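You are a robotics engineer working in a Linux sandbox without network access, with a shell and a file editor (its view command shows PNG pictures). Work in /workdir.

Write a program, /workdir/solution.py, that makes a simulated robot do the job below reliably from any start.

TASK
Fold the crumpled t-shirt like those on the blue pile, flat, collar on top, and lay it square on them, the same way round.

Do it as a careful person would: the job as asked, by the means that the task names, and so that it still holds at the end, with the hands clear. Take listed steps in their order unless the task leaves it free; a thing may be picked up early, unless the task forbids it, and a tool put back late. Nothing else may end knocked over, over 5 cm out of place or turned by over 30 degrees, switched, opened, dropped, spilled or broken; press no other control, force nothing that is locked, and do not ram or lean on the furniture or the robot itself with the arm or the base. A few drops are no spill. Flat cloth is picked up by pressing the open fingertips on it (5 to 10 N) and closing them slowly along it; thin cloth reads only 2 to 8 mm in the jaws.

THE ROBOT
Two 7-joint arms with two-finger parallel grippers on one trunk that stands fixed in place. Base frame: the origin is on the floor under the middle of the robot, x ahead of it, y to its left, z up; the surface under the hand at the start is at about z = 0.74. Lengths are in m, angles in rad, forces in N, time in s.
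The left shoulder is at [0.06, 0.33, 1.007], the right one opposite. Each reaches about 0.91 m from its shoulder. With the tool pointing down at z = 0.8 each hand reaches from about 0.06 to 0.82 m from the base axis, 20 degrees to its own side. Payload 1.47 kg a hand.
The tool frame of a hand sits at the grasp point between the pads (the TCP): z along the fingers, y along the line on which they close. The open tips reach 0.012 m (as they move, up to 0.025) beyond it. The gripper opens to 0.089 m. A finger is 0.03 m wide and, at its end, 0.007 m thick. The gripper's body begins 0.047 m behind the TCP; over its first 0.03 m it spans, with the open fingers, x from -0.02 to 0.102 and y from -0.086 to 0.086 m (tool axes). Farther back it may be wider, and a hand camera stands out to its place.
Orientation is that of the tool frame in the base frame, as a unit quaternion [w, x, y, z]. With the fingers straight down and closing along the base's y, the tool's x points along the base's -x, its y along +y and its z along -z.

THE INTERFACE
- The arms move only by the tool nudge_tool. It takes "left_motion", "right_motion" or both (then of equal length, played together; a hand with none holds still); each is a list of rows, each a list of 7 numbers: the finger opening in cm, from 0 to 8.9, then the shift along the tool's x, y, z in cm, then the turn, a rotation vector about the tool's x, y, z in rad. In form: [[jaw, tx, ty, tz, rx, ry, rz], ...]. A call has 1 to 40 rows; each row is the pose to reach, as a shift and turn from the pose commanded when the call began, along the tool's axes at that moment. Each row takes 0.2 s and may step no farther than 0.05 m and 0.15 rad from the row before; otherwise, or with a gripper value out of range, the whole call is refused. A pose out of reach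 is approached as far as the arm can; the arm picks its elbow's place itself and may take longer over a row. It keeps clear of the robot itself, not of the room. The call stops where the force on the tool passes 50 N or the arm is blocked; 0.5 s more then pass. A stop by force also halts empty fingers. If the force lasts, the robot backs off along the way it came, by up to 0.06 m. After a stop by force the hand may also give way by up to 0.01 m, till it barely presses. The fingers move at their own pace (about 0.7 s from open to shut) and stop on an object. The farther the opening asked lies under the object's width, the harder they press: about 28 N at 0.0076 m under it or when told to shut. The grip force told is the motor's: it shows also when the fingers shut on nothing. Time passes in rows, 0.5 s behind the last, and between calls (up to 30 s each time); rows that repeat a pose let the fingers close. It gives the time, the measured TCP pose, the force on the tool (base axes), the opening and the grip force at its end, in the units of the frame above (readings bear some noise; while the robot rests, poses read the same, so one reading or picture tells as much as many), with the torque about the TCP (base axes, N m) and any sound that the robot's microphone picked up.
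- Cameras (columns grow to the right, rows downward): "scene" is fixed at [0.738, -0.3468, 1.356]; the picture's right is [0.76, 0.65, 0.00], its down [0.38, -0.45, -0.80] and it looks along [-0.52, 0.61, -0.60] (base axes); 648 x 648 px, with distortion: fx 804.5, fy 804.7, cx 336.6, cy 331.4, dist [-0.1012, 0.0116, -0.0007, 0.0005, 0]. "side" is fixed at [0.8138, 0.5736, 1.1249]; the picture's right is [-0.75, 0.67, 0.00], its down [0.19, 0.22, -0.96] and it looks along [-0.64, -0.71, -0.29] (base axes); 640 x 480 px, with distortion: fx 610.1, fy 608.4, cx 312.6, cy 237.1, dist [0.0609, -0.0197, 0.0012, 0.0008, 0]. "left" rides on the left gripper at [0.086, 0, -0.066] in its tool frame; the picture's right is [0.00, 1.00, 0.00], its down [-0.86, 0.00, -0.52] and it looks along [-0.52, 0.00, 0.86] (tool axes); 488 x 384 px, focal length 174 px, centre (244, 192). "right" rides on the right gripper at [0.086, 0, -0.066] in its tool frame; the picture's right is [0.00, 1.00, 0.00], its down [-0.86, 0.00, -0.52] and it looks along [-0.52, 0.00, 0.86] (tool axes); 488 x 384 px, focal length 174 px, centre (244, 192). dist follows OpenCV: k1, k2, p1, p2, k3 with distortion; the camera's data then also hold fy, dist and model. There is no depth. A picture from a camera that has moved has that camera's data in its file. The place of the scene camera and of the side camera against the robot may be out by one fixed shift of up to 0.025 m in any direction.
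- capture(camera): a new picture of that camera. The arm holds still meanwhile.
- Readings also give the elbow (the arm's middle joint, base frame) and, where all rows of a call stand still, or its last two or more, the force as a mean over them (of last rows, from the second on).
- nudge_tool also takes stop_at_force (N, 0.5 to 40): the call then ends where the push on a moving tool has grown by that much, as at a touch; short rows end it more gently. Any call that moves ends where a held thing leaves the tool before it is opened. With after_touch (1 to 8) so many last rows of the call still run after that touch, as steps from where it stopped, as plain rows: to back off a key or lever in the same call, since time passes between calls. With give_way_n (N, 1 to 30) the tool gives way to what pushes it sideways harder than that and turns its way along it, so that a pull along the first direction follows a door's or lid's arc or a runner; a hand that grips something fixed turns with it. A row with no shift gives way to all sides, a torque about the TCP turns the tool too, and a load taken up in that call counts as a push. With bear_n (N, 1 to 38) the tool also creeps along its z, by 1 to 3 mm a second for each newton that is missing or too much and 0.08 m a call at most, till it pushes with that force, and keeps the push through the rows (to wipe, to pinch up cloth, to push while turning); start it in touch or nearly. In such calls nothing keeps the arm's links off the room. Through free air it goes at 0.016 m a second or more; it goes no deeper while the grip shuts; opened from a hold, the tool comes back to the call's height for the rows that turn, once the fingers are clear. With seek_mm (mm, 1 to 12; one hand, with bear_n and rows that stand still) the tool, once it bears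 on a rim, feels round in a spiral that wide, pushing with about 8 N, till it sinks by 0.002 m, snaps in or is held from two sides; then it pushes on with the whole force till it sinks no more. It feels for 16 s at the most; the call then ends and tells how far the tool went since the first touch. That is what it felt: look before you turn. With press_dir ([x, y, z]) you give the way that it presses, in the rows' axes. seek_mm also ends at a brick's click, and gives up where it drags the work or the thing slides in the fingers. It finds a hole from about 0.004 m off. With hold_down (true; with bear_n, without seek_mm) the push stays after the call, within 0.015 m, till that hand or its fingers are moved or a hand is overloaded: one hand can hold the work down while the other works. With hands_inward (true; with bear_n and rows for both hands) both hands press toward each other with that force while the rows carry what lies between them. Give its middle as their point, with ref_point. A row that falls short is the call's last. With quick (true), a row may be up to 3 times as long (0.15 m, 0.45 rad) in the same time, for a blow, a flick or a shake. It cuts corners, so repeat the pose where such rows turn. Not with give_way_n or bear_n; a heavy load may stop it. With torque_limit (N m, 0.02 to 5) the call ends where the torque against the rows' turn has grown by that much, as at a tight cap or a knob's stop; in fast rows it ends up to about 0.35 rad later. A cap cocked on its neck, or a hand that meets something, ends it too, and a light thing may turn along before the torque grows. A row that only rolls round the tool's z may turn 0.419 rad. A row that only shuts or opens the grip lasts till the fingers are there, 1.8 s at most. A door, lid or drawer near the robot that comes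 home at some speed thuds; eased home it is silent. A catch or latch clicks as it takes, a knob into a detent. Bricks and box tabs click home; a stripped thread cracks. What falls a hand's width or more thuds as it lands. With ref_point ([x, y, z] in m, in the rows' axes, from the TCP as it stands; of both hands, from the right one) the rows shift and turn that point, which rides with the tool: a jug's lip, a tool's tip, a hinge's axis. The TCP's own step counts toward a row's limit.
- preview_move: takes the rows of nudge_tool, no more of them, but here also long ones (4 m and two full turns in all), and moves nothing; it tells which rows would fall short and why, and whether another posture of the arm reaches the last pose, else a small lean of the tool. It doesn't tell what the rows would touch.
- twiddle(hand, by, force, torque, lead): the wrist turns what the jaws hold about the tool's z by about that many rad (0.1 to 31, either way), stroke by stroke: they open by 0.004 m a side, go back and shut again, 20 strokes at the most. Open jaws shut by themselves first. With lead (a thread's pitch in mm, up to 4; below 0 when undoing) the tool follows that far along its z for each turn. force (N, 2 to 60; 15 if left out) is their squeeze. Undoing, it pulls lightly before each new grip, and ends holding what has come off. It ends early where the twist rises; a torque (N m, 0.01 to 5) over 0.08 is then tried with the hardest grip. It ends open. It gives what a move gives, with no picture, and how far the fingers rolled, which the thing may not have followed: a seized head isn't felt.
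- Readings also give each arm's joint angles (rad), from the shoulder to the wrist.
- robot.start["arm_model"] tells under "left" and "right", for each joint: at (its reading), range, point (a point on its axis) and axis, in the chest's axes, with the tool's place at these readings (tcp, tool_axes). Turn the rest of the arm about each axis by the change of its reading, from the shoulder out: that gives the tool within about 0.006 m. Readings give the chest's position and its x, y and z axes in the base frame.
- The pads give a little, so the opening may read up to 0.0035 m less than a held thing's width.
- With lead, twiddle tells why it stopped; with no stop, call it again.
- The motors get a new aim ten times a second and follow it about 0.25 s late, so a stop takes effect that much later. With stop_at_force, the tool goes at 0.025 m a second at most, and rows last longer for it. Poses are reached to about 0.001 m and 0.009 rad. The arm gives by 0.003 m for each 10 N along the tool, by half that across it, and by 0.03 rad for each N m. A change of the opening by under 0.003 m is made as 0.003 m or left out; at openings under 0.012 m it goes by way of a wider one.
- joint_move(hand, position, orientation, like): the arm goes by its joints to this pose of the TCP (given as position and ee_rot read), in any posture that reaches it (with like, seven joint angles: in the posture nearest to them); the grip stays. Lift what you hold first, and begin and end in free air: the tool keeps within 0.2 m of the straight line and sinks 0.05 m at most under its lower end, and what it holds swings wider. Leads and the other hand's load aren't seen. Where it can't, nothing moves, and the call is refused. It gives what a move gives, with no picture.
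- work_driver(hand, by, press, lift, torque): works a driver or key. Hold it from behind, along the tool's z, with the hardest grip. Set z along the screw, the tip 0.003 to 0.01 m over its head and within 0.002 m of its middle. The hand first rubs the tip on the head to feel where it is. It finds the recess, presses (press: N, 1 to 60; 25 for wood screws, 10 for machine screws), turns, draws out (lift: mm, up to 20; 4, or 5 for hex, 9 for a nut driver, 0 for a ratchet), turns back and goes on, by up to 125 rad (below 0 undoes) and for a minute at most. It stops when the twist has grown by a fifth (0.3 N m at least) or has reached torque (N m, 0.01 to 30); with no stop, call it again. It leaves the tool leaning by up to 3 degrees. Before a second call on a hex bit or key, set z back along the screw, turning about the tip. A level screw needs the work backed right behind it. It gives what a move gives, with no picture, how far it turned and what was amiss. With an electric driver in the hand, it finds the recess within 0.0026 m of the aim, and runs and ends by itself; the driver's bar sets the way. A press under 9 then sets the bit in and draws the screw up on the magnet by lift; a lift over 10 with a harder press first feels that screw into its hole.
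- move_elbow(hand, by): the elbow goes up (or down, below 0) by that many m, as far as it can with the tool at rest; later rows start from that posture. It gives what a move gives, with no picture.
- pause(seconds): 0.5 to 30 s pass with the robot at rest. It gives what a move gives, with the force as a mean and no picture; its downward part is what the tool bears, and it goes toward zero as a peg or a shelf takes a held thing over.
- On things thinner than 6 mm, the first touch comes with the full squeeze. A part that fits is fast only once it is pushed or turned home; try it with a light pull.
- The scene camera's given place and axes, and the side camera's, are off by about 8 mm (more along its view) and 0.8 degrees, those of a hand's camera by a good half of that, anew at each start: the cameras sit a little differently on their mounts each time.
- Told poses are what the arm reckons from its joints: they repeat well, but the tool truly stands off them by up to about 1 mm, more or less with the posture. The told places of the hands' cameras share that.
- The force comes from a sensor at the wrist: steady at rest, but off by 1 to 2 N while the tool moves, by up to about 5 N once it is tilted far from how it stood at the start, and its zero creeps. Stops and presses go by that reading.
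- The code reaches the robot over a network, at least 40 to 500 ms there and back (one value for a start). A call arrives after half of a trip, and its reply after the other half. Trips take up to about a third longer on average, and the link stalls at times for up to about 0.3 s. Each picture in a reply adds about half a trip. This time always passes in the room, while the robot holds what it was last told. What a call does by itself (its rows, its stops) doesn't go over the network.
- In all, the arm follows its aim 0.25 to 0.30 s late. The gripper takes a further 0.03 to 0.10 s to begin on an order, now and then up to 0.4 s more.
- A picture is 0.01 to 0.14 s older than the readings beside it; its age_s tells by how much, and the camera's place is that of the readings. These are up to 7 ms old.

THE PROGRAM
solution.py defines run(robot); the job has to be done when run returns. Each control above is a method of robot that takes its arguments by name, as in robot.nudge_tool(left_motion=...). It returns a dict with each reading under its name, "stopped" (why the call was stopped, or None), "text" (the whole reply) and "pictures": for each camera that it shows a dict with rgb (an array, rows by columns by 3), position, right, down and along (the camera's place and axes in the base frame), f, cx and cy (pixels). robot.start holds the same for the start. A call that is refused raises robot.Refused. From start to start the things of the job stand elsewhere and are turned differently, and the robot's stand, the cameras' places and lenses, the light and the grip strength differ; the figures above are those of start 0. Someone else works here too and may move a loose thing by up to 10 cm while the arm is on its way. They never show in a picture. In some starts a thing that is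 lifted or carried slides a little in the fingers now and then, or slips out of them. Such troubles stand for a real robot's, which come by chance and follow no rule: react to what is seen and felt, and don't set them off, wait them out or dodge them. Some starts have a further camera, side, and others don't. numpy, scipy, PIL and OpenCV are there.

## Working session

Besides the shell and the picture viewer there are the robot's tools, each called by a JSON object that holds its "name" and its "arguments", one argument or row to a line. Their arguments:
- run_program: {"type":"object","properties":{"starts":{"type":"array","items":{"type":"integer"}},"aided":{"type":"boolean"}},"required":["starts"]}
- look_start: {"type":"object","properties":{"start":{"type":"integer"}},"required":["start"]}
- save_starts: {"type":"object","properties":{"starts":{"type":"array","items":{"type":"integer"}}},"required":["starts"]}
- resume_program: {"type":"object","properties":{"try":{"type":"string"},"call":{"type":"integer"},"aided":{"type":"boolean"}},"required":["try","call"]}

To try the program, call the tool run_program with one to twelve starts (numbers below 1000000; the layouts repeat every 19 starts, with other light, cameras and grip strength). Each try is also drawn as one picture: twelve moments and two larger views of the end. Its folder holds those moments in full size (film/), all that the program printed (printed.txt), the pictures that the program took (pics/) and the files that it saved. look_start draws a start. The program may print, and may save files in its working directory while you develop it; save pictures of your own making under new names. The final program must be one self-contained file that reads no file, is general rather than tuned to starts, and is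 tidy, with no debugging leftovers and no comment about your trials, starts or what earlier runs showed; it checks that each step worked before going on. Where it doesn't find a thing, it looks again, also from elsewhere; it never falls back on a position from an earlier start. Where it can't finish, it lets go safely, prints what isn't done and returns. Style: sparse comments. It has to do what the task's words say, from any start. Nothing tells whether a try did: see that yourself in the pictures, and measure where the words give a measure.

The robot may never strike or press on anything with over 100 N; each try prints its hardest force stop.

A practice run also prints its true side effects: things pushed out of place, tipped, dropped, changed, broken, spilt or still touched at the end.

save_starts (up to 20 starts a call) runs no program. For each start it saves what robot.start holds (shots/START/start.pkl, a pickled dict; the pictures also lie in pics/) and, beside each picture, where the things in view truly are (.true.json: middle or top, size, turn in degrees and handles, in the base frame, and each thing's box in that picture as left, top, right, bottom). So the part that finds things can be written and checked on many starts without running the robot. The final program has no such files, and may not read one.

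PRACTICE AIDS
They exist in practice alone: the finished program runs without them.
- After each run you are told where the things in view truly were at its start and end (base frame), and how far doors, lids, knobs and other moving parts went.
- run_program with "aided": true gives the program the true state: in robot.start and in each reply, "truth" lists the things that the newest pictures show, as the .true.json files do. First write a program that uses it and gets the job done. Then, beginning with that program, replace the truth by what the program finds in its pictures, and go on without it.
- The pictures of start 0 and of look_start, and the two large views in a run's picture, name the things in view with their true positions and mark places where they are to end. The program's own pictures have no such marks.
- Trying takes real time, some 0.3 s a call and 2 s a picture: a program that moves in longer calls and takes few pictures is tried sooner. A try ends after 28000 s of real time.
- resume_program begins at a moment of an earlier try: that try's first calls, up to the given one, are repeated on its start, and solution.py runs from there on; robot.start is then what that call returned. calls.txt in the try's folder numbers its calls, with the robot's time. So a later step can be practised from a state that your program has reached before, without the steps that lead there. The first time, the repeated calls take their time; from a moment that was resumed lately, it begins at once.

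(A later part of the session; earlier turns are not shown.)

```bash
cd /workdir; for d in $(ls -d runs/* | tail -4); do echo $d; grep -E '^(wall|t=|capture|pause|jump|    )' $d/printed.txt | cut -c1-220; done
```

```text
runs/005_start0
wall 10122.924978256226
jump left [0.55 0.25 0.95] [ 0.16  0.1  -0.    1.97  0.    1.07  0.16] 0.0
t=4.2 real=3.7 stop=None
    left [0.55, 0.25, 0.9494] [0.3, 0.6, -0.2] 0.0887 0.0 [0.251, 0.105, -0.093, 1.969, 0.009, 1.07, 0.155]
    truth [[0.658, 0.099, 0.741], [0.637, 0.147, 0.741], [0.549, 0.258, 0.741], [0.653, 0.21, 0.741]] [0.602, 0.146, 0.838] 0.12 0.869
jump right [ 0.45 -0.38  1.2 ] [-0.7  -0.08 -0.1   2.07  1.33  2.05 -0.48] 0.0001
t=7.4 real=3.4 stop=None
    right [0.4499, -0.38, 1.2005] [-0.3, 0.5, -1.1] 0.0887 0.1 [-0.654, -0.079, -0.145, 2.065, 1.328, 2.047, -0.475]
    truth [[0.658, 0.099, 0.741], [0.637, 0.147, 0.741], [0.549, 0.258, 0.741], [0.653, 0.21, 0.741]] [0.602, 0.146, 0.838] 0.12 0.869
t=9.2 real=10.2 stop=None
    left [0.5537, 0.2451, 0.7667] [-0.3, 1.1, 2.6] 0.05 0.1 [0.157, 0.422, 0.012, 2.121, -0.002, 0.599, 0.169]
    truth [[0.658, 0.099, 0.741], [0.638, 0.147, 0.741], [0.55, 0.261, 0.741], [0.653, 0.21, 0.741]] [0.6, 0.154, 0.833] 0.12 0.867
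t=12.3 real=36.9 stop=None
    left [0.5541, 0.2431, 0.7673] [0.4, -1.1, 5.8] 0.0043 20.2 [0.159, 0.419, 0.012, 2.124, -0.003, 0.59, 0.173]
    truth [[0.658, 0.099, 0.741], [0.638, 0.147, 0.741], [0.546, 0.244, 0.747], [0.653, 0.21, 0.741]] [0.6, 0.16, 0.831] 0.12 0.866
t=14.7 real=24.6 stop=None
    left [0.5507, 0.1992, 1.047] [-0.1, -0.1, -0.2] 0.0043 20.1 [0.188, -0.126, 0.065, 2.04, 0.021, 0.935, -0.052]
    truth [[0.658, 0.099, 0.741], [0.638, 0.147, 0.741], [0.549, 0.2, 1.025], [0.653, 0.211, 0.741]] [0.607, 0.15, 0.897] 0.11 1.046
t=17.0 real=24.2 stop=None
    left [0.5479, 0.1194, 1.6501] [-0.5, 0.2, -1.4] 0.0043 20.0 [0.222, -0.038, 0.178, 1.075, 0.005, 0.407, -0.002]
    truth [[0.56, 0.069, 0.926], [0.574, 0.16, 1.156], [0.568, 0.111, 1.645], [0.634, 0.046, 1.006]] [0.469, 0.049, 1.326] 0.08 1.689
capture right real=2.8
    truth [[0.581, 0.096, 0.923], [0.613, 0.179, 1.157], [0.57, 0.111, 1.643], [0.639, 0.048, 1.004]] [0.488, 0.128, 1.317] 0.08 1.687
t=22.8 real=44.3 stop=None
    left [0.5496, 0.6477, 0.8169] [0.0, 0.3, -0.1] 0.0043 19.8 [-0.019, 0.511, -0.592, 2.004, 0.747, 0.513, -0.834]
    truth [[0.572, 0.199, 0.744], [0.606, 0.418, 0.742], [0.548, 0.648, 0.795], [0.627, 0.215, 0.749]] [0.487, 0.414, 0.742] 0.23 0.838
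t=24.5 real=12.3 stop=None
    left [0.5506, 0.648, 0.8177] [0.4, -0.1, 0.5] 0.0887 0.1 [-0.021, 0.511, -0.592, 2.0, 0.747, 0.517, -0.833]
    truth [[0.572, 0.199, 0.744], [0.606, 0.418, 0.742], [0.568, 0.65, 0.764], [0.627, 0.215, 0.749]] [0.487, 0.414, 0.742] 0.23 0.838
t=26.3 real=10.8 stop=None
    left [0.5015, 0.3998, 1.2496] [0.4, -0.1, -0.5] 0.0887 0.0 [0.48, -0.145, -0.562, 1.4, -0.066, 1.662, -0.091]
    truth [[0.572, 0.199, 0.744], [0.606, 0.418, 0.742], [0.567, 0.658, 0.757], [0.627, 0.215, 0.749]] [0.487, 0.414, 0.742] 0.23 0.838
capture left real=1.5
    truth [[0.572, 0.199, 0.744], [0.606, 0.418, 0.742], [0.567, 0.658, 0.757], [0.627, 0.215, 0.749]] [0.487, 0.414, 0.742] 0.23 0.838
pause 1.9133296012878418
wall 10299.49512553215
runs/005_start19
wall 10123.235385894775
jump left [0.55 0.25 0.95] [ 0.16  0.1  -0.    1.97 -0.    1.07  0.16] 0.0
t=3.8 real=3.0 stop=None
    left [0.5499, 0.2498, 0.9496] [0.3, -0.1, 0.1] 0.0888 0.0 [0.15, 0.105, 0.012, 1.967, 0.002, 1.072, 0.162]
    truth [[0.658, 0.099, 0.741], [0.637, 0.147, 0.741], [0.549, 0.258, 0.741], [0.653, 0.21, 0.741]] [0.602, 0.146, 0.838] 0.12 0.869
jump right [ 0.45 -0.38  1.2 ] [-0.7  -0.08 -0.1   2.07  1.33  2.05 -0.48] 0.0001
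t=6.8 real=2.8 stop=None
    right [0.4499, -0.3804, 1.2001] [-0.3, -0.3, 0.0] 0.0888 0.0 [-0.637, -0.082, -0.162, 2.07, 1.328, 2.04, -0.471]
    truth [[0.658, 0.099, 0.741], [0.637, 0.147, 0.741], [0.549, 0.258, 0.741], [0.653, 0.21, 0.741]] [0.602, 0.146, 0.838] 0.12 0.869
t=8.1 real=3.1 stop=None
    left [0.5908, 0.1407, 0.9001] [0.8, 0.2, 0.1] 0.04 0.0 [0.274, 0.377, 0.079, 1.745, -0.035, 1.028, 0.368]
    truth [[0.658, 0.099, 0.741], [0.637, 0.147, 0.741], [0.549, 0.258, 0.741], [0.653, 0.21, 0.741]] [0.602, 0.146, 0.838] 0.12 0.869
t=9.1 real=7.4 stop=None
    left [0.5896, 0.1392, 0.8532] [0.2, 0.0, 0.3] 0.04 0.2 [0.274, 0.429, 0.079, 1.812, -0.038, 0.899, 0.372]
    truth [[0.658, 0.099, 0.741], [0.638, 0.147, 0.741], [0.549, 0.258, 0.741], [0.653, 0.21, 0.741]] [0.599, 0.151, 0.836] 0.12 0.856
t=15.0 real=58.7 stop=None
    left [0.5891, 0.1395, 0.8525] [0.1, 0.1, 0.3] 0.0032 10.1 [0.274, 0.431, 0.079, 1.813, -0.037, 0.897, 0.37]
    truth [[0.658, 0.099, 0.741], [0.638, 0.147, 0.741], [0.549, 0.258, 0.741], [0.653, 0.21, 0.741]] [0.598, 0.139, 0.835] 0.12 0.856
t=16.8 real=17.9 stop=None
    left [0.5495, 0.2002, 1.0503] [1.1, 0.2, -0.8] 0.0032 10.5 [0.188, -0.14, 0.061, 2.053, 0.03, 0.923, -0.063]
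    truth [[0.658, 0.099, 0.741], [0.638, 0.147, 0.741], [0.588, 0.25, 0.845], [0.653, 0.212, 0.741]] [0.563, 0.196, 1.037] 0.11 1.044
t=18.7 real=16.2 stop=None
    left [0.5487, 0.1184, 1.6509] [0.8, -0.2, 0.2] 0.0032 9.8 [0.223, -0.026, 0.178, 1.049, 0.005, 0.426, 0.0]
    truth [[0.651, 0.039, 1.051], [0.629, 0.111, 1.176], [0.602, 0.172, 1.463], [0.685, 0.116, 1.377]] [0.565, 0.111, 1.663] 0.08 1.678
capture right real=1.7
    truth [[0.649, 0.026, 1.049], [0.632, 0.122, 1.175], [0.6, 0.173, 1.462], [0.679, 0.124, 1.372]] [0.566, 0.111, 1.662] 0.08 1.677
t=23.3 real=30.6 stop=None
    left [0.5505, 0.1178, 1.6495] [1.2, 0.2, 0.0] 0.0028 9.5 [0.199, -0.028, 0.201, 1.063, 0.009, 0.41, -0.002]
    truth [[0.554, 0.094, 1.011], [0.625, 0.115, 1.171], [0.588, 0.166, 1.456], [0.655, 0.171, 1.311]] [0.566, 0.111, 1.663] 0.07 1.667
capture right real=2.6
    truth [[0.555, 0.094, 1.01], [0.627, 0.113, 1.171], [0.588, 0.167, 1.457], [0.655, 0.171, 1.311]] [0.566, 0.111, 1.663] 0.07 1.667
wall 10267.220471143723
runs/005_start38
wall 10123.453233480453
jump left [0.55 0.25 0.95] [ 0.16  0.1  -0.    1.97  0.    1.07  0.16] 0.0
t=3.6 real=3.5 stop=None
    left [0.5503, 0.2497, 0.9498] [0.1, 0.1, 0.0] 0.0887 0.0 [0.164, 0.103, -0.002, 1.969, 0.0, 1.066, 0.162]
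    truth [[0.658, 0.099, 0.741], [0.638, 0.146, 0.741], [0.549, 0.258, 0.741], [0.653, 0.21, 0.741]] [0.602, 0.145, 0.838] 0.12 0.869
jump right [ 0.45 -0.38  1.2 ] [-0.7  -0.08 -0.1   2.07  1.33  2.05 -0.48] 0.0001
t=6.6 real=3.2 stop=None
    right [0.4497, -0.3806, 1.2001] [0.0, -0.2, 0.1] 0.0887 0.0 [-0.55, -0.082, -0.248, 2.068, 1.323, 2.037, -0.473]
    truth [[0.658, 0.099, 0.741], [0.638, 0.146, 0.741], [0.549, 0.258, 0.741], [0.653, 0.21, 0.741]] [0.602, 0.145, 0.838] 0.12 0.869
t=8.2 real=8.6 stop=None
    left [0.5525, 0.2451, 0.7662] [1.3, 0.2, 5.7] 0.05 0.7 [0.164, 0.419, 0.005, 2.128, 0.005, 0.595, 0.162]
    truth [[0.658, 0.099, 0.741], [0.638, 0.146, 0.741], [0.551, 0.261, 0.741], [0.653, 0.21, 0.741]] [0.599, 0.154, 0.833] 0.12 0.867
t=12.1 real=40.4 stop=None
    left [0.5533, 0.244, 0.7673] [-0.1, -1.0, 6.2] 0.0041 27.9 [0.173, 0.417, 0.0, 2.128, -0.002, 0.592, 0.18]
    truth [[0.658, 0.099, 0.741], [0.638, 0.146, 0.741], [0.557, 0.245, 0.75], [0.653, 0.21, 0.741]] [0.599, 0.159, 0.832] 0.12 0.866
t=14.1 real=21.4 stop=None
    left [0.5501, 0.1999, 1.0466] [0.5, -1.0, -0.5] 0.0041 27.9 [0.199, -0.126, 0.052, 2.04, 0.023, 0.939, -0.059]
    truth [[0.658, 0.099, 0.741], [0.638, 0.146, 0.741], [0.559, 0.198, 1.031], [0.653, 0.21, 0.741]] [0.605, 0.151, 0.895] 0.11 1.049
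t=15.9 real=18.9 stop=None
    left [0.5471, 0.1201, 1.6524] [0.1, -5.0, 0.0] 0.0041 27.9 [0.229, -0.037, 0.171, 1.066, 0.003, 0.407, 0.002]
    truth [[0.536, 0.065, 0.934], [0.519, 0.196, 1.166], [0.563, 0.114, 1.659], [0.622, 0.095, 1.006]] [0.512, 0.018, 1.327] 0.07 1.681
capture right real=1.5
    truth [[0.546, 0.048, 0.93], [0.514, 0.191, 1.164], [0.564, 0.113, 1.658], [0.624, 0.083, 1.002]] [0.494, 0.023, 1.326] 0.07 1.681
t=20.3 real=31.2 stop=None
    left [0.5494, 0.1191, 1.6504] [0.6, -4.3, 0.0] 0.0041 27.9 [0.127, -0.033, 0.269, 1.068, 0.009, 0.401, 0.0]
    truth [[0.567, 0.097, 0.926], [0.559, 0.188, 1.16], [0.566, 0.113, 1.658], [0.64, 0.06, 1.007]] [0.477, 0.076, 1.322] 0.08 1.68
capture right real=1.9
    truth [[0.568, 0.1, 0.926], [0.56, 0.188, 1.159], [0.566, 0.113, 1.658], [0.641, 0.061, 1.006]] [0.477, 0.076, 1.321] 0.08 1.68
wall 10253.90226483345
runs/005_start57
wall 10123.265119314194
jump left [0.55 0.25 0.95] [ 0.16  0.1  -0.    1.97  0.    1.07  0.16] 0.0
t=3.8 real=3.4 stop=None
    left [0.55, 0.2495, 0.9502] [0.1, 0.0, 0.0] 0.0889 0.0 [0.131, 0.105, 0.035, 1.965, -0.007, 1.072, 0.168]
    truth [[0.658, 0.099, 0.741], [0.637, 0.147, 0.741], [0.549, 0.258, 0.741], [0.653, 0.21, 0.741]] [0.602, 0.146, 0.838] 0.12 0.869
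jump right [0.55 0.   0.95] [ 0.59  0.42  0.    1.53 -0.    1.19  0.59] 0.0
t=8.2 real=3.6 stop=None
    right [0.5504, -0.0, 0.9501] [0.2, -0.3, -0.2] 0.0889 0.1 [0.627, 0.422, -0.04, 1.531, 0.012, 1.189, 0.588]
    truth [[0.658, 0.099, 0.741], [0.637, 0.147, 0.741], [0.549, 0.258, 0.741], [0.653, 0.21, 0.741]] [0.602, 0.146, 0.838] 0.12 0.869
t=11.2 real=10.9 stop=None
    left [0.5533, 0.2502, 0.8] [-0.1, 0.2, 0.0] 0.0502 0.1 [-0.012, 0.351, 0.176, 2.115, -0.093, 0.684, -1.347]
    right [0.5489, 0.0406, 0.8399] [0.5, -0.1, 0.2] 0.0502 0.1 [0.848, 0.628, -0.255, 1.555, 0.185, 0.983, 2.105]
    truth [[0.658, 0.099, 0.741], [0.637, 0.147, 0.741], [0.549, 0.258, 0.741], [0.653, 0.21, 0.741]] [0.605, 0.141, 0.837] 0.12 0.863
t=12.3 real=12.9 stop=None
    left [0.5551, 0.2493, 0.7649] [0.4, -0.2, 4.9] 0.0505 1.0 [-0.002, 0.431, 0.162, 2.121, -0.12, 0.592, -1.325]
    right [0.5516, 0.04, 0.7784] [-0.3, -0.3, 5.7] 0.0505 1.6 [0.833, 0.728, -0.234, 1.583, 0.211, 0.852, 2.084]
    truth [[0.658, 0.099, 0.741], [0.639, 0.147, 0.741], [0.552, 0.25, 0.741], [0.65, 0.214, 0.742]] [0.605, 0.119, 0.823] 0.12 0.838
t=18.1 real=78.1 stop=None
    left [0.5565, 0.2486, 0.7675] [1.9, 0.2, 8.5] 0.0042 26.6 [0.003, 0.428, 0.161, 2.121, -0.126, 0.59, -1.319]
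    right [0.553, 0.0396, 0.7807] [0.9, -1.5, 7.9] 0.0065 14.0 [0.833, 0.721, -0.236, 1.588, 0.213, 0.846, 2.082]
    truth [[0.658, 0.099, 0.741], [0.639, 0.147, 0.741], [0.555, 0.247, 0.746], [0.649, 0.215, 0.741]] [0.602, 0.118, 0.825] 0.12 0.837
t=20.4 real=30.6 stop=None
    left [0.5525, 0.3343, 1.0939] [-0.6, -24.1, -0.4] 0.0034 25.7 [-0.138, -0.18, 0.105, 1.958, 0.059, 1.08, -1.642]
    right [0.5442, -0.0312, 1.096] [0.9, 24.5, -1.3] 0.0042 25.9 [0.942, 0.11, -0.358, 1.632, -0.113, 1.152, 2.171]
    truth [[0.606, 0.005, 0.744], [0.603, 0.039, 0.741], [0.557, 0.332, 1.073], [0.656, 0.058, 0.741]] [0.572, 0.091, 1.024] 0.13 1.113
capture side real=2.3
    truth [[0.606, 0.005, 0.744], [0.603, 0.039, 0.741], [0.557, 0.332, 1.074], [0.656, 0.058, 0.741]] [0.577, 0.089, 1.024] 0.12 1.118
t=22.4 real=22.3 stop=None
    left [0.5532, 0.4447, 0.9004] [0.0, -35.4, 0.5] 0.0023 26.2 [-0.222, 0.052, -0.035, 2.269, 0.208, 0.572, -2.021]
    right [0.5497, -0.0434, 0.9073] [0.2, 35.4, -0.8] 0.0023 26.3 [0.874, 0.225, -0.328, 2.053, -0.089, 0.597, 2.164]
    truth [[0.606, 0.005, 0.742], [0.604, 0.039, 0.741], [0.556, 0.404, 0.882], [0.66, 0.059, 0.741]] [0.592, 0.065, 0.815] 0.16 0.898
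t=23.1 real=12.5 stop=stopped in row 1 (right hand): the force on the tool passed its limit at 110 N (the readings are from after the stop); the commanded pose is now the measured one
    left [0.5525, 0.4511, 0.901] [0.4, 2.3, -0.1] 0.079 0.1 [-0.223, 0.051, -0.047, 2.269, 0.213, 0.572, -2.025]
    right [0.5489, -0.0177, 0.9188] [2.3, -2.5, -1.1] 0.0422 0.2 [0.89, 0.223, -0.309, 2.033, -0.079, 0.572, 2.164]
    truth [[0.603, 0.033, 0.741], [0.605, 0.072, 0.741], [0.56, 0.511, 0.751], [0.67, 0.079, 0.741]] [0.61, 0.266, 0.753] 0.24 0.855
t=25.4 real=9.1 stop=None
    left [0.5014, 0.4438, 1.198] [0.0, 0.4, 0.2] 0.0889 0.0 [-0.305, -0.161, 0.021, 1.602, 0.059, 1.511, -0.291]
    right [0.4978, -0.0482, 1.2006] [0.0, -0.2, -0.1] 0.0889 0.1 [0.792, 0.089, -0.185, 1.312, -0.089, 1.564, 0.592]
    truth [[0.603, 0.033, 0.741], [0.605, 0.072, 0.741], [0.56, 0.511, 0.751], [0.67, 0.079, 0.741]] [0.61, 0.266, 0.753] 0.24 0.854
capture left real=1.0
    truth [[0.603, 0.033, 0.741], [0.605, 0.072, 0.741], [0.56, 0.511, 0.751], [0.67, 0.079, 0.741]] [0.61, 0.266, 0.753] 0.24 0.854
capture right real=0.5
    truth [[0.603, 0.033, 0.741], [0.605, 0.072, 0.741], [0.56, 0.511, 0.751], [0.67, 0.079, 0.741]] [0.61, 0.266, 0.753] 0.24 0.854
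pause 1.391333818435669
pause 1.962601900100708
wall 10313.893110513687
```

```bash
cd /workdir; cat > viz/m.py <<'EOF'
import sys, numpy as np, cv2, glob
# usage: m.py out cols height files...
out,cols,h=sys.argv[1],int(sys.argv[2]),int(sys.argv[3])
ims=[]
for f in sys.argv[4:]:
    rot=0
    if '@' in f: f,rot=f.split('@'); rot=int(rot)
    im=cv2.imread(f)
    if im is None: print('missing',f); continue
    im=np.ascontiguousarray(np.rot90(im,rot))
    im=cv2.resize(im,(int(im.shape[1]*h/im.shape[0]),h),interpolation=cv2.INTER_CUBIC if h>im.shape[0] else cv2.INTER_AREA)
    cv2.putText(im,f.replace('runs/','').replace('pics/','').replace('.png','').replace('.jpg',''),(3,12),0,0.42,(0,0,255),1); ims.append(im)
rows=[np.hstack(ims[i:i+cols]) for i in range(0,len(ims),cols)]
w=max(r.shape[1] for r in rows)
cv2.imwrite(out,np.vstack([np.pad(r,((0,0),(0,w-r.shape[1]),(0,0))) for r in rows]))
EOF
ls runs/005*/pics/ | grep -v json | grep -v 000_; python3 viz/m.py viz/o.png 3 600 runs/005_start0/pics/007_right.png@1 runs/005_start19/pics/010_right.png@1 runs/005_start38/pics/009_right.png@1 runs/005_start0/pics/011_left.png@2 runs/005_start57/pics/011_left.png@2
```

```text
runs/005_start0/pics/:
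009_right.png
014_left.png

runs/005_start19/pics/:
010_right.png
013_right.png

runs/005_start38/pics/:
009_right.png
012_right.png

runs/005_start57/pics/:
009_side.png
014_left.png
015_right.png
missing runs/005_start0/pics/007_right.png
missing runs/005_start0/pics/011_left.png
missing runs/005_start57/pics/011_left.png[ WARN:0@0.010] global loadsave.cpp:275 findDecoder imread_('runs/005_start0/pics/007_right.png'): can't open/read file: check file path/integrity
[ WARN:0@0.032] global loadsave.cpp:275 findDecoder imread_('runs/005_start0/pics/011_left.png'): can't open/read file: check file path/integrity
[ WARN:0@0.032] global loadsave.cpp:275 findDecoder imread_('runs/005_start57/pics/011_left.png'): can't open/read file: check file path/integrity
```

View /workdir/viz/o.png

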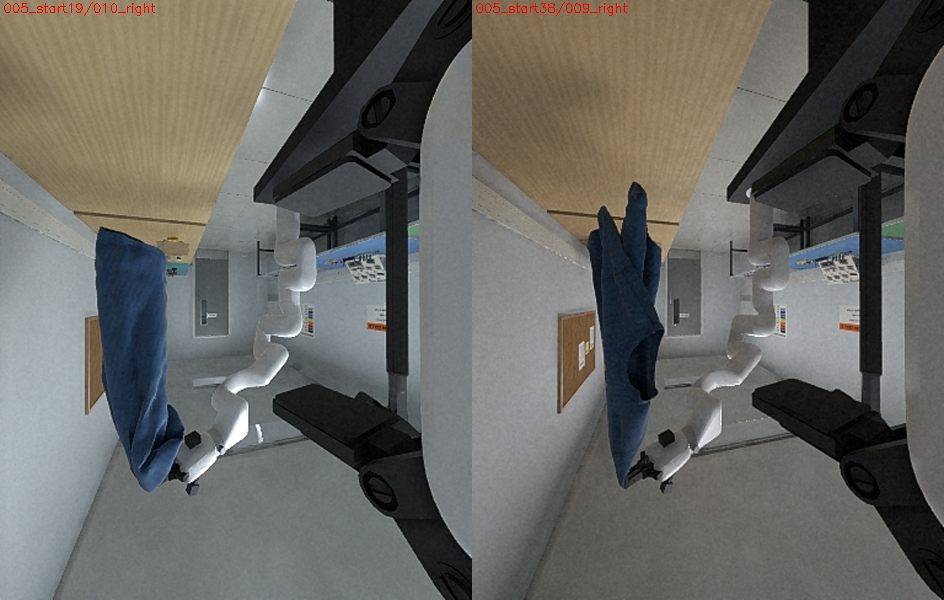

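```bash
cd /workdir; python3 viz/m.py viz/o.png 3 520 runs/005_start0/pics/009_right.png@3 runs/005_start19/pics/013_right.png@3 runs/005_start38/pics/012_right.png@3 runs/005_start0/pics/014_left.png runs/005_start57/pics/014_left.png; ls runs/005_start0; cat runs/005_start0/calls.txt
```

```text
calls.txt
film
film.png
pics
printed.txt
solution.py
1 4.2 s joint_move
2 7.4 s joint_move
3 9.2 s nudge_tool
4 12.3 s nudge_tool
5 14.7 s nudge_tool
6 17.0 s nudge_tool
7 17.3 s capture
8 22.8 s nudge_tool
9 24.5 s nudge_tool
10 26.3 s nudge_tool
11 26.6 s capture
12 29.4 s pause
```

View /workdir/viz/o.png

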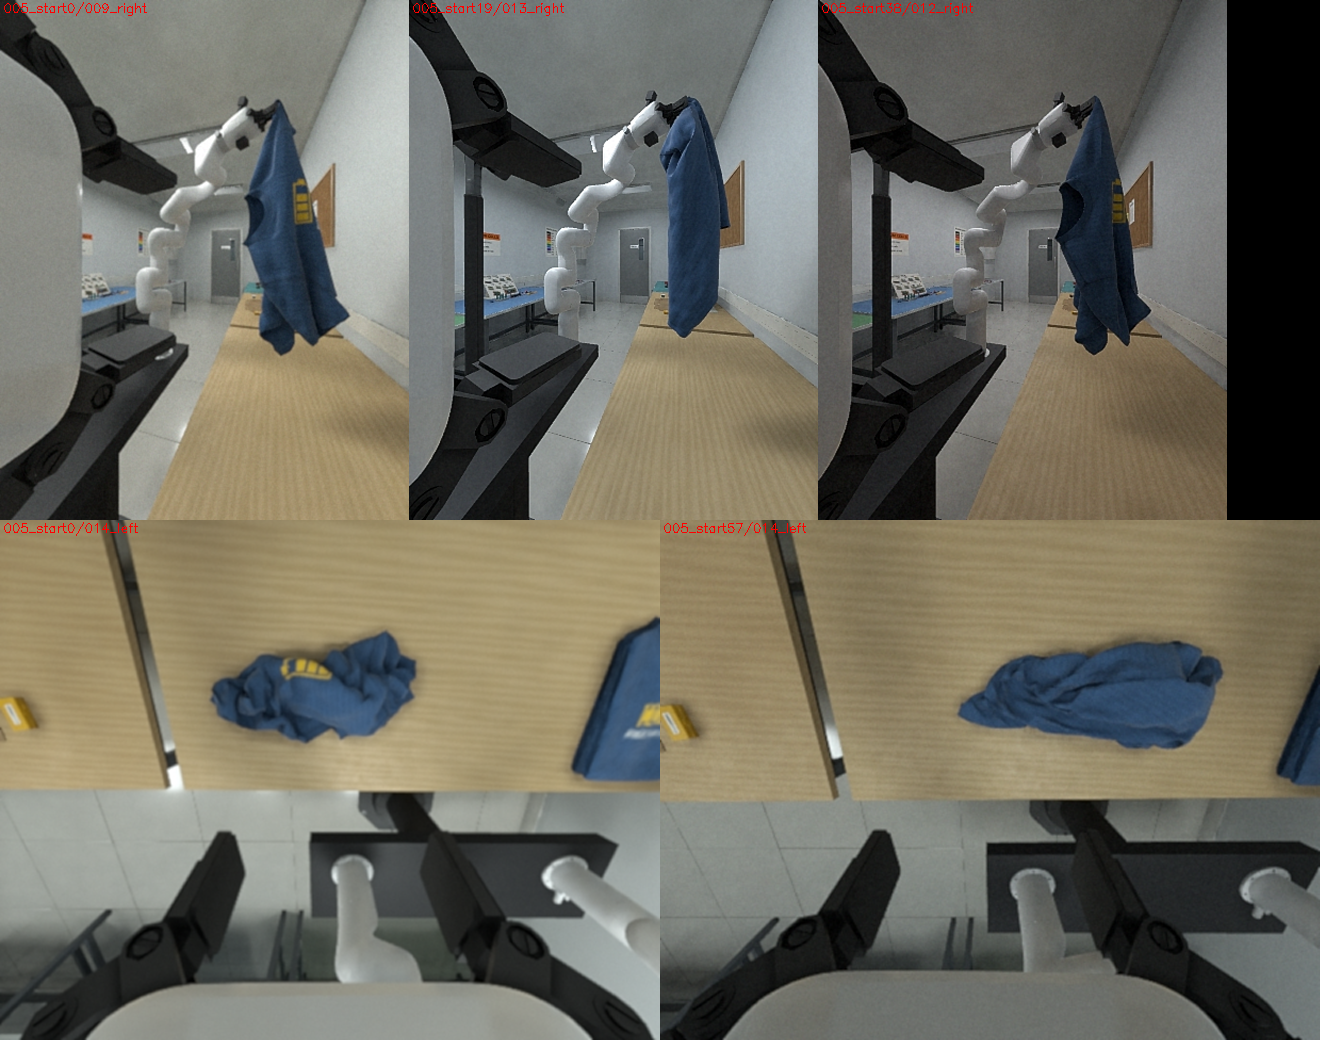

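{"name": "save_starts", "arguments": {
  "starts": [33,52,71,90,109,128,147,166,185,204,223]
}}

```text
shots/33: start.pkl, pics/000_scene.true.json, pics/000_right.true.json, pics/000_left.true.json, pics/000_side.true.json
shots/52: start.pkl, pics/000_scene.true.json, pics/000_right.true.json, pics/000_left.true.json, pics/000_side.true.json
shots/71: start.pkl, pics/000_scene.true.json, pics/000_right.true.json, pics/000_left.true.json, pics/000_side.true.json
shots/90: start.pkl, pics/000_scene.true.json, pics/000_right.true.json, pics/000_left.true.json, pics/000_side.true.json
shots/109: start.pkl, pics/000_scene.true.json, pics/000_right.true.json, pics/000_left.true.json, pics/000_side.true.json
shots/128: start.pkl, pics/000_scene.true.json, pics/000_right.true.json, pics/000_left.true.json, pics/000_side.true.json
shots/147: start.pkl, pics/000_scene.true.json, pics/000_right.true.json, pics/000_left.true.json, pics/000_side.true.json
shots/166: start.pkl, pics/000_scene.true.json, pics/000_right.true.json, pics/000_left.true.json, pics/000_side.true.json
shots/185: start.pkl, pics/000_scene.true.json, pics/000_right.true.json, pics/000_left.true.json, pics/000_side.true.json
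shots/204: start.pkl, pics/000_scene.true.json, pics/000_right.true.json, pics/000_left.true.json, pics/000_side.true.json
shots/223: start.pkl, pics/000_scene.true.json, pics/000_right.true.json, pics/000_left.true.json, pics/000_side.true.json
```

```bash
cd /workdir; cat > src/base1.py <<'EOF'
import time, pickle, os, glob
import numpy as np
import cv2
from scipy.spatial.transform import Rotation as Rot

HANDS = ("left", "right")
OUT = np.diag([1.0, -1.0, -1.0])
SIDE = {"left": 1.0, "right": -1.0}
OTHER = {"left": "right", "right": "left"}
LOGF = open('log.txt','a')
def log(*a):
    print(*[np.round(x,3).tolist() if isinstance(x,(np.ndarray,float,np.floating)) else x for x in a], file=LOGF, flush=True)
def V(*a): return np.array(a, float)
def Rz(a): return np.array([[np.cos(a), -np.sin(a), 0], [np.sin(a), np.cos(a), 0], [0, 0, 1]])
def Ry(a): return np.array([[np.cos(a), 0, np.sin(a)], [0, 1, 0], [-np.sin(a), 0, np.cos(a)]])
def tool(yaw=0.0, tilt=0.0, roll=0.0):
    return Rz(yaw) @ Ry(-tilt) @ OUT @ Rz(roll)
def rotvec(R): return Rot.from_matrix(R).as_rotvec()
def turn(v): return Rot.from_rotvec(v).as_matrix()
def wrap(a, half=np.pi): return (a + half) % (2 * half) - half
def norm(v): return float(np.linalg.norm(v))

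class Arm:
    def __init__(s, start, hand):
        m = start["arm_model"][hand]
        chest = np.array(start["chest position"])
        s.at, s.lim = np.array(m["at"]), np.array(m["range"])
        s.point, s.axis = np.array(m["point"]) + chest, np.array(m["axis"])
        s.axis /= np.linalg.norm(s.axis, axis=1)[:, None]
        s.tcp, s.axes = np.array(m["tcp"]) + chest, np.array(m["tool_axes"]).T
        s.shoulder = s.point[0]
        s.sign = s.axis[0, 2]
    def fk(s, q):
        T = turn(s.axis * (q - s.at)[:, None])
        R, t = np.eye(3), np.zeros(3)
        P, A = np.empty((7, 3)), np.empty((7, 3))
        for i in range(7):
            P[i], A[i] = R @ s.point[i] + t, R @ s.axis[i]
            R = R @ T[i]
            t = P[i] - R @ s.point[i]
        return R @ s.tcp + t, R @ s.axes, P, A
    def ik(s, p, R, q=None, n=40):
        if q is None:
            d = p - 0.25 * R[:, 2] - s.shoulder
            q = np.array([s.sign * np.arctan2(d[1], d[0]), 0.0, 0, 1.6, 0, 1.0, 0])
        q = np.array(q, float)
        for k in range(n):
            p1, R1, P, A = s.fk(q)
            e = np.r_[p - p1, 0.3 * rotvec(R @ R1.T)]
            err = np.linalg.norm(e)
            if err < 5e-4 and k > 3: break
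            J = np.vstack([np.cross(A, p1 - P).T, 0.3 * A.T])
            Ji = J.T @ np.linalg.inv(J @ J.T + (1e-4 + 0.02*err) * np.eye(6))
            dq = Ji @ e
            if k < n - 10: dq += (np.eye(7) - Ji @ J) @ np.array([0, 0, -0.3 * q[2], 0, 0, 0, 0])
            q = np.clip(q + dq * min(1, 0.5 / (np.abs(dq).max()+1e-9)), s.lim[:, 0] + 0.08, s.lim[:, 1] - 0.08)
        return q, err
    def bearing(s, p): return np.arctan2(p[1] - s.shoulder[1], p[0] - s.shoulder[0])
    def lean(s, p, span=0.60):
        a = np.linspace(0, 2.2, 111)
        r = np.hypot(*(p[:2] - s.shoulder[:2]))
        d = np.hypot(r - 0.247 * np.sin(a) - 0.076 * np.cos(a), p[2] - s.shoulder[2] + 0.247 * np.cos(a) - 0.076 * np.sin(a))
        ok = d <= max(span, d.min() + 0.012)
        i = np.argmax(ok)
        return a[i], d[i]
    def pose(s, p, yaw, least=0.0):
        p = np.asarray(p, float)
        b = s.bearing(p)
        return tool(b, max(least, s.lean(p)[0]), b - yaw)

class Bot:
    def __init__(s, robot):
        s.r = robot
        s.st = robot.start
        st0 = robot.start if "arm_model" in robot.start else pickle.load(open('/workdir/shots/0/start.pkl','rb'))
        s.arm = {h: Arm(st0, h) for h in HANDS}
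        s.jaw = {h: (8.9 if s.st[h + "_opening"] > 0.08 else (0.0 if s.st[h+"_grasp_force"]>3 else 100*s.st[h + "_opening"])) for h in HANDS}
        s.truth = None; s.note(s.st); s.n=0; s.t0=time.time()
    def note(s, r):
        for t in r.get("truth") or []:
            if t['name']=='blue t-shirt': s.truth = t
    def corners(s): return np.array(s.truth['own_corners'])
    def pos(s, h): return np.array(s.st[h + "_position"], float)
    def rot(s, h):
        w, x, y, z = s.st[h + "_ee_rot"]
        return Rot.from_quat([x, y, z, w]).as_matrix()
    def rows(s, h, poses):
        p0, R0 = s.pos(h), s.rot(h)
        return [[float(j), *(100 * R0.T @ (p - p0)).tolist(), *rotvec(R0.T @ R).tolist()] for p, R, j in poses]
    def play(s, paths, **kw):
        n = len(next(iter(paths.values())))
        for i in range(0, n, 40):
            s.st = s.r.nudge_tool(**{h + "_motion": s.rows(h, p[i:i + 40]) for h, p in paths.items()}, **kw)
            for h, p in paths.items(): s.jaw[h] = p[i:i + 40][-1][2]
            s.show({h:p[i:i+40][-1][0] for h,p in paths.items()}, f'nudge{min(40,n-i)} {kw}')
            if s.st["stopped"]: break
        return s.st
    def show(s, hs, what):
        s.note(s.st); s.n+=1
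        log(f"#{s.n} t={s.st['time']} real={time.time()-s.t0:.0f} {what}", 'STOP '+s.st['stopped'] if s.st['stopped'] else '')
        for h,p in hs.items(): log("    ", h, s.pos(h), f'err={norm(p-s.pos(h)):.3f}', 'F',s.st[h+"_contact_force"], 'jaw',s.st[h+"_opening"], s.st[h+"_grasp_force"], np.round(s.st[h+"_joint angles"],1).tolist())
        s.tr(s.st)
    def tr(s,r):
        for t in r.get('truth') or []:
            if t['name']=='blue t-shirt': log("     truth", t['own_corners'], t['neck'], t['lies_open'], t['top_z'])
    def trace(s, ways, step=0.045, rate=0.14, hold=0, **kw):
        """ways: hand -> list of (position, rotation or yaw, jaw); equal lengths."""
        cur = {h: (s.pos(h), s.rot(h), s.jaw[h]) for h in ways}
        fine = {h: [cur[h]] for h in ways}
        cost = [0.0]
        for k in range(len(next(iter(ways.values())))):
            seg = {}
            for h in ways:
                g = list(ways[h][k]) + [None] * 3
                p0, R0, j0 = cur[h]
                p = p0 if g[0] is None else np.array(g[0], float)
                R = R0 if g[1] is None else s.arm[h].pose(p, g[1]) if np.ndim(g[1]) == 0 else g[1]
                seg[h] = p0, R0, p, rotvec(R0.T @ R), j0 if g[2] is None else g[2]
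                cur[h] = p, R, seg[h][4]
            c = max(max(norm(p - p0) / step, norm(v) / rate) for p0, _, p, v, _ in seg.values())
            c = max(c, 1e-3)
            for u in np.arange(1, 41) / 40:
                cost.append(cost[-1] + c / 40)
                for h, (p0, R0, p, v, j) in seg.items(): fine[h].append((p0 + u * (p - p0), R0, u * v, j))
        n = int(np.ceil(cost[-1] * 1.0 - 1e-6))
        paths = {h: [] for h in ways}
        for c in np.arange(1, n + 1) * cost[-1] / n:
            i = int(np.clip(np.searchsorted(cost, c - 1e-9), 1, len(cost) - 1))
            u = (c - cost[i - 1]) / (cost[i] - cost[i - 1])
            for h in ways:
                p, R0, v, j = fine[h][i]
                k = (i - 1) % 40 + 1
                w = (k - 1 + u) / k
                start = fine[h][i - k][0]
                paths[h].append((start + w * (p - start), R0 @ turn(w * v), j))
        for h in ways: paths[h] += [paths[h][-1]] * hold
        return s.play(paths, **kw)
    def go(s, step=0.045, rate=0.14, hold=0, opts={}, **goals):
        return s.trace({h: [g] for h, g in goals.items()}, step, rate, hold, **opts)
    def fast(s, **goals): return s.go(step=0.11, rate=0.35, opts=dict(quick=True), **goals)
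    def jump(s, h, p, R):
        p=np.array(p,float)
        if np.ndim(R)==0: R=s.arm[h].pose(p,R)
        q, err = s.arm[h].ik(p, R)
        x,y,z,w = Rot.from_matrix(R).as_quat()
        s.st = s.r.joint_move(hand=h, position=p.tolist(), orientation=[w,x,y,z], like=q.tolist())
        s.show({h:p},f'jump {q.round(1)} {err:.3f}')
    def shot(s, cam, tag=''):
        r = s.r.capture(camera=cam); s.note(r); s.n+=1
        log(f"#{s.n} capture {cam} {tag}"); s.tr(r)
        pic=r["pictures"][cam]
        pickle.dump((pic,s.truth,{k:v for k,v in s.st.items() if k not in('pictures','text')}),open(f'cap_{s.n:03d}_{cam}_{tag}.pkl','wb'))
        return pic
    def grip(s, **jaws):
        return s.play({h: [(s.pos(h), s.rot(h), j)] for h, j in jaws.items()})
    def pinch(s, spots, gap=4.0, bear=6):
        """spots: hand -> (xy, yaw)"""
        ways = {h: [(V(*p[:2], 0.86), y, gap), (V(*p[:2], 0.772), y, gap)] for h, (p, y) in spots.items()}
        s.trace({h:w[:1] for h,w in ways.items()}, 0.11, 0.35, quick=True)
        s.trace({h:w[1:] for h,w in ways.items()}, 0.03)
        s.play({h: [(s.pos(h), s.rot(h), j) for j in (gap, gap, gap*.75, gap/2, gap/4, 0)] for h in spots}, bear_n=bear)
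def start_id(robot):
    for f in glob.glob('/workdir/shots/*/start.pkl'):
        if pickle.load(open(f,'rb'))['left_position']==robot.start['left_position']: return int(f.split('/')[-2])
EOF
cat src/base1.py > solution.py
python3 - <<'EOF' >> /workdir/solution.py
import pickle
ids=[14,33, 52, 71, 90, 109, 128, 147, 166, 185, 204, 223]
print('IDS=',{tuple(pickle.load(open(f'/workdir/shots/{i}/start.pkl','rb'))['left_position']):k for k,i in enumerate(ids)})
EOF
cat >> solution.py <<'EOF'

def air_grab(b,h,p,tilt=1.45):
    sg=-SIDE[h]
    R=tool(sg*1.4,tilt)
    d=R[:,2]
    b.fast(**{h:(p-0.13*d,R,8.9)})
    return R,d
def overview(b,tag):
    b.fast(left=([0.42,0.2,1.28],tool(0,0.3)),right=([0.42,-0.2,1.28],tool(0,0.3)))
    b.shot('left',tag); b.shot('right',tag)
def release(b):
    b.grip(left=5,right=5)
    b.fast(**{h:(b.pos(h)+V(0,0,0.12),) for h in HANDS})
def lay(b,hw,hang,xa,xb,yaw,mode):
    # hands side by side, from xa (high) to xb (low)
    def pts(x,z): return {h:(V(x,SIDE[h]*hw,z),yaw[h],0) for h in HANDS}
    b.go(**pts(xa,0.74+hang+0.06))
    b.shot('left','held')
    if mode=='fling':
        xm=(xa+xb)/2
        b.go(**pts(xb-0.1*np.sign(xb-xa),0.74+hang+0.06))
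        W=[pts(xa,0.74+hang+0.05),pts(xa,0.74+hang*0.7),pts(xm,0.74+hang*0.3)]
        b.trace({h:[w[h] for w in W] for h in HANDS},0.145,0.43,quick=True)
        b.go(**pts(xb,0.785))
    else:
        W=[pts(xa+(xb-xa)*u,0.785+(hang-0.03)*f) for u,f in ((0.0,1),(0.3,0.8),(0.55,0.55),(0.75,0.3),(0.9,0.08),(1,0))]
        b.trace({h:[w[h] for w in W] for h in HANDS})
    release(b)
def stretch(b,hw0,hw1,z,yaw,x=0.5):
    b.go(**{h:(V(x,SIDE[h]*hw0,z),yaw[h],0) for h in HANDS})
    b.go(step=0.02,opts=dict(stop_at_force=3),**{h:(V(x,SIDE[h]*hw1,z),yaw[h],0) for h in HANDS})
    d=norm(b.pos('left')-b.pos('right')); log('taut at',d)
    return d/2-0.008
def run(robot):
    log(os.getcwd(), time.time()%100000)
    b = Bot(robot)
    v=IDS[tuple(robot.start['left_position'])]
    log('variant',v)
    C=b.corners(); c=np.array(b.truth['centre'])
    tip=C[2]+0.015*(c-C[2])/norm(c-C[2])
    b.jump('left',[tip[0],tip[1],0.95],0.0)
    b.jump('right',[0.5,-0.45,1.05],tool(1.4,1.45))
    b.pinch({'left':(tip,0.0)})
    b.go(left=([0.5,0.0,1.05],-0.3))
    b.fast(left=([0.52,0.08,1.66],-0.5))
    robot.pause(seconds=1.0); b.n+=1
    b.shot('right','hangS')
    target = 3 if v<6 else 0
    p=b.corners()[target]+V(0,0,0.025)
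    R,d=air_grab(b,'right',p)
    b.shot('right','near')
    p=b.corners()[target]+V(0,0,0.025)
    b.go(right=(p+0.01*d,R),step=0.03)
    b.grip(right=0)
    b.shot('right','got')
    yaw={'left':-1.4,'right':1.4}
    if v<6:
        hw=stretch(b,0.29,0.36,1.3,yaw)
        if v%2==0: lay(b,hw,0.5,0.8,0.32,yaw,'fling' if v==2 else '')
        else: lay(b,hw,0.5,0.3,0.8,yaw,'fling' if v==3 else '')
        overview(b,'SS')
    elif v<8:
        hw=stretch(b,0.33,0.40,1.3,yaw)
        if v%2==0: lay(b,hw,0.45,0.78,0.32,yaw,'')
        else: lay(b,hw,0.45,0.3,0.78,yaw,'')
        overview(b,'diag')
    else:
        b.fast(left=([0.52,0.25,1.3],-0.8),right=([0.52,-0.15,1.3],0.8))
        b.grip(left=8.9)
        b.fast(left=([0.5,0.45,1.1],tool(-1.4,1.45)),right=([0.52,-0.08,1.66],0.5))
        robot.pause(seconds=1.0); b.n+=1
        b.shot('left','hangH')
        if v<10:
            for x,y in ((0.3,0.3),(0.75,0.3)):
                b.fast(left=([x,y,1.2],tool(np.arctan2(-0.08-y,0.52-x),1.5)))
                b.shot('left','hangH')
        C=b.corners(); p=C[1]+V(0,0,0.02)
        R,d=air_grab(b,'left',p)
        b.shot('left','near')
        p=b.corners()[1]+V(0,0,0.02)
        b.go(left=(p,R),step=0.03)
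        b.grip(left=0)
        hw=stretch(b,0.17,0.26,1.42,yaw)
        if v%2==0: lay(b,hw,0.62,0.8,0.30,yaw,'fling' if v==10 else '')
        else: lay(b,hw,0.62,0.25,0.78,yaw,'fling' if v==11 else '')
        overview(b,'HH')
    log(time.time()%100000)
EOF
mkdir -p dry; cat > dry/fake.py <<'EOF'
import pickle, numpy as np, sys, json, copy
from scipy.spatial.transform import Rotation as Rot
class Refused(Exception): pass
class Fake:
    Refused=Refused
    def __init__(s,i,Arm):
        s.start=pickle.load(open(f'/workdir/shots/{i}/start.pkl','rb'))
        s.start['truth']=json.load(open(f'/workdir/shots/{i}/pics/000_right.true.json'))['things']+json.load(open(f'/workdir/shots/{i}/pics/000_left.true.json'))['things']
        s.st=dict(s.start); s.arm={h:Arm(s.start,h) for h in ('left','right')}; s.n=0
    def setp(s,h,p,R):
        q,e=s.arm[h].ik(p,R,s.st[h+'_joint angles'],n=30)
        if e>0.003: print('call',s.n,'unreachable',h,p.round(2),round(e,3),q.round(1))
        x,y,z,w=Rot.from_matrix(R).as_quat(); s.st[h+'_position']=p.tolist(); s.st[h+'_ee_rot']=[w,x,y,z]; s.st[h+'_joint angles']=q.tolist()
    def nudge_tool(s,left_motion=None,right_motion=None,quick=False,**k):
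        s.st=dict(s.st); s.n+=1
        for h,m in (('left',left_motion),('right',right_motion)):
            if m is None: continue
            assert 1<=len(m)<=40
            p0=np.array(s.st[h+'_position']); w,x,y,z=s.st[h+'_ee_rot']; R0=Rot.from_quat([x,y,z,w]).as_matrix()
            lp,lR=p0,R0; f=3 if quick else 1
            for r in m:
                p=p0+R0@np.array(r[1:4])/100; R=R0@Rot.from_rotvec(r[4:]).as_matrix()
                assert 0<=r[0]<=8.9
                assert np.linalg.norm(p-lp)<=0.05*f and Rot.from_matrix(lR.T@R).magnitude()<=0.15*f,(np.linalg.norm(p-lp),Rot.from_matrix(lR.T@R).magnitude())
                s.setp(h,p,R); lp,lR=p,R
            s.st[h+'_opening']=max(0.004,m[-1][0]/100); n=len(m)
        s.st['time']=round(s.st['time']+0.2*n+0.8,1)
        return s.st
    def joint_move(s,hand,position,orientation,like):
        s.st=dict(s.st); s.n+=1; s.st[hand+'_joint angles']=like; w,x,y,z=orientation
        s.setp(hand,np.array(position),Rot.from_quat([x,y,z,w]).as_matrix()); s.st['time']+=3; return s.st
    def capture(s,camera): s.n+=1; return s.st
    def pause(s,seconds): s.n+=1; return s.st
if __name__=='__main__':
    sys.path.insert(0,'/workdir'); import solution
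    for i in sys.argv[1:]:
        f=Fake(int(i),solution.Arm); solution.run(f); print(i,'time',f.st['time'])
EOF
cd dry; python3 fake.py 14 33 52 71 128 147 166 185 204 223 2>&1 | tail -50
```

```text
14 time 34.6
33 time 34.2
52 time 37.2
71 time 37.0
128 time 34.2
147 time 34.0
call 22 unreachable left [0.66 0.3  1.2 ] 0.03 [-0.4  1.  -0.1  0.6  1.6  2.3 -1.6]
call 22 unreachable left [0.75 0.3  1.2 ] 0.135 [-0.3  1.  -0.2  0.6  1.8  2.3 -1.6]
call 24 unreachable left [0.72 0.23 1.13] 0.061 [-0.2  1.  -0.1  0.7  1.5  2.2 -1.8]
166 time 49.0
call 22 unreachable left [0.66 0.3  1.2 ] 0.03 [-0.4  1.  -0.1  0.6  1.6  2.3 -1.6]
call 22 unreachable left [0.75 0.3  1.2 ] 0.136 [-0.3  1.  -0.2  0.6  1.8  2.3 -1.6]
call 24 unreachable left [0.72 0.23 1.13] 0.061 [-0.2  1.  -0.1  0.7  1.5  2.2 -1.8]
185 time 48.8
204 time 48.0
223 time 48.4
```

```bash
cd /workdir; sed -i 's/((0.3,0.3),(0.75,0.3))/((0.3,0.3),(0.62,0.35))/' solution.py
```

```text
(no output)
```

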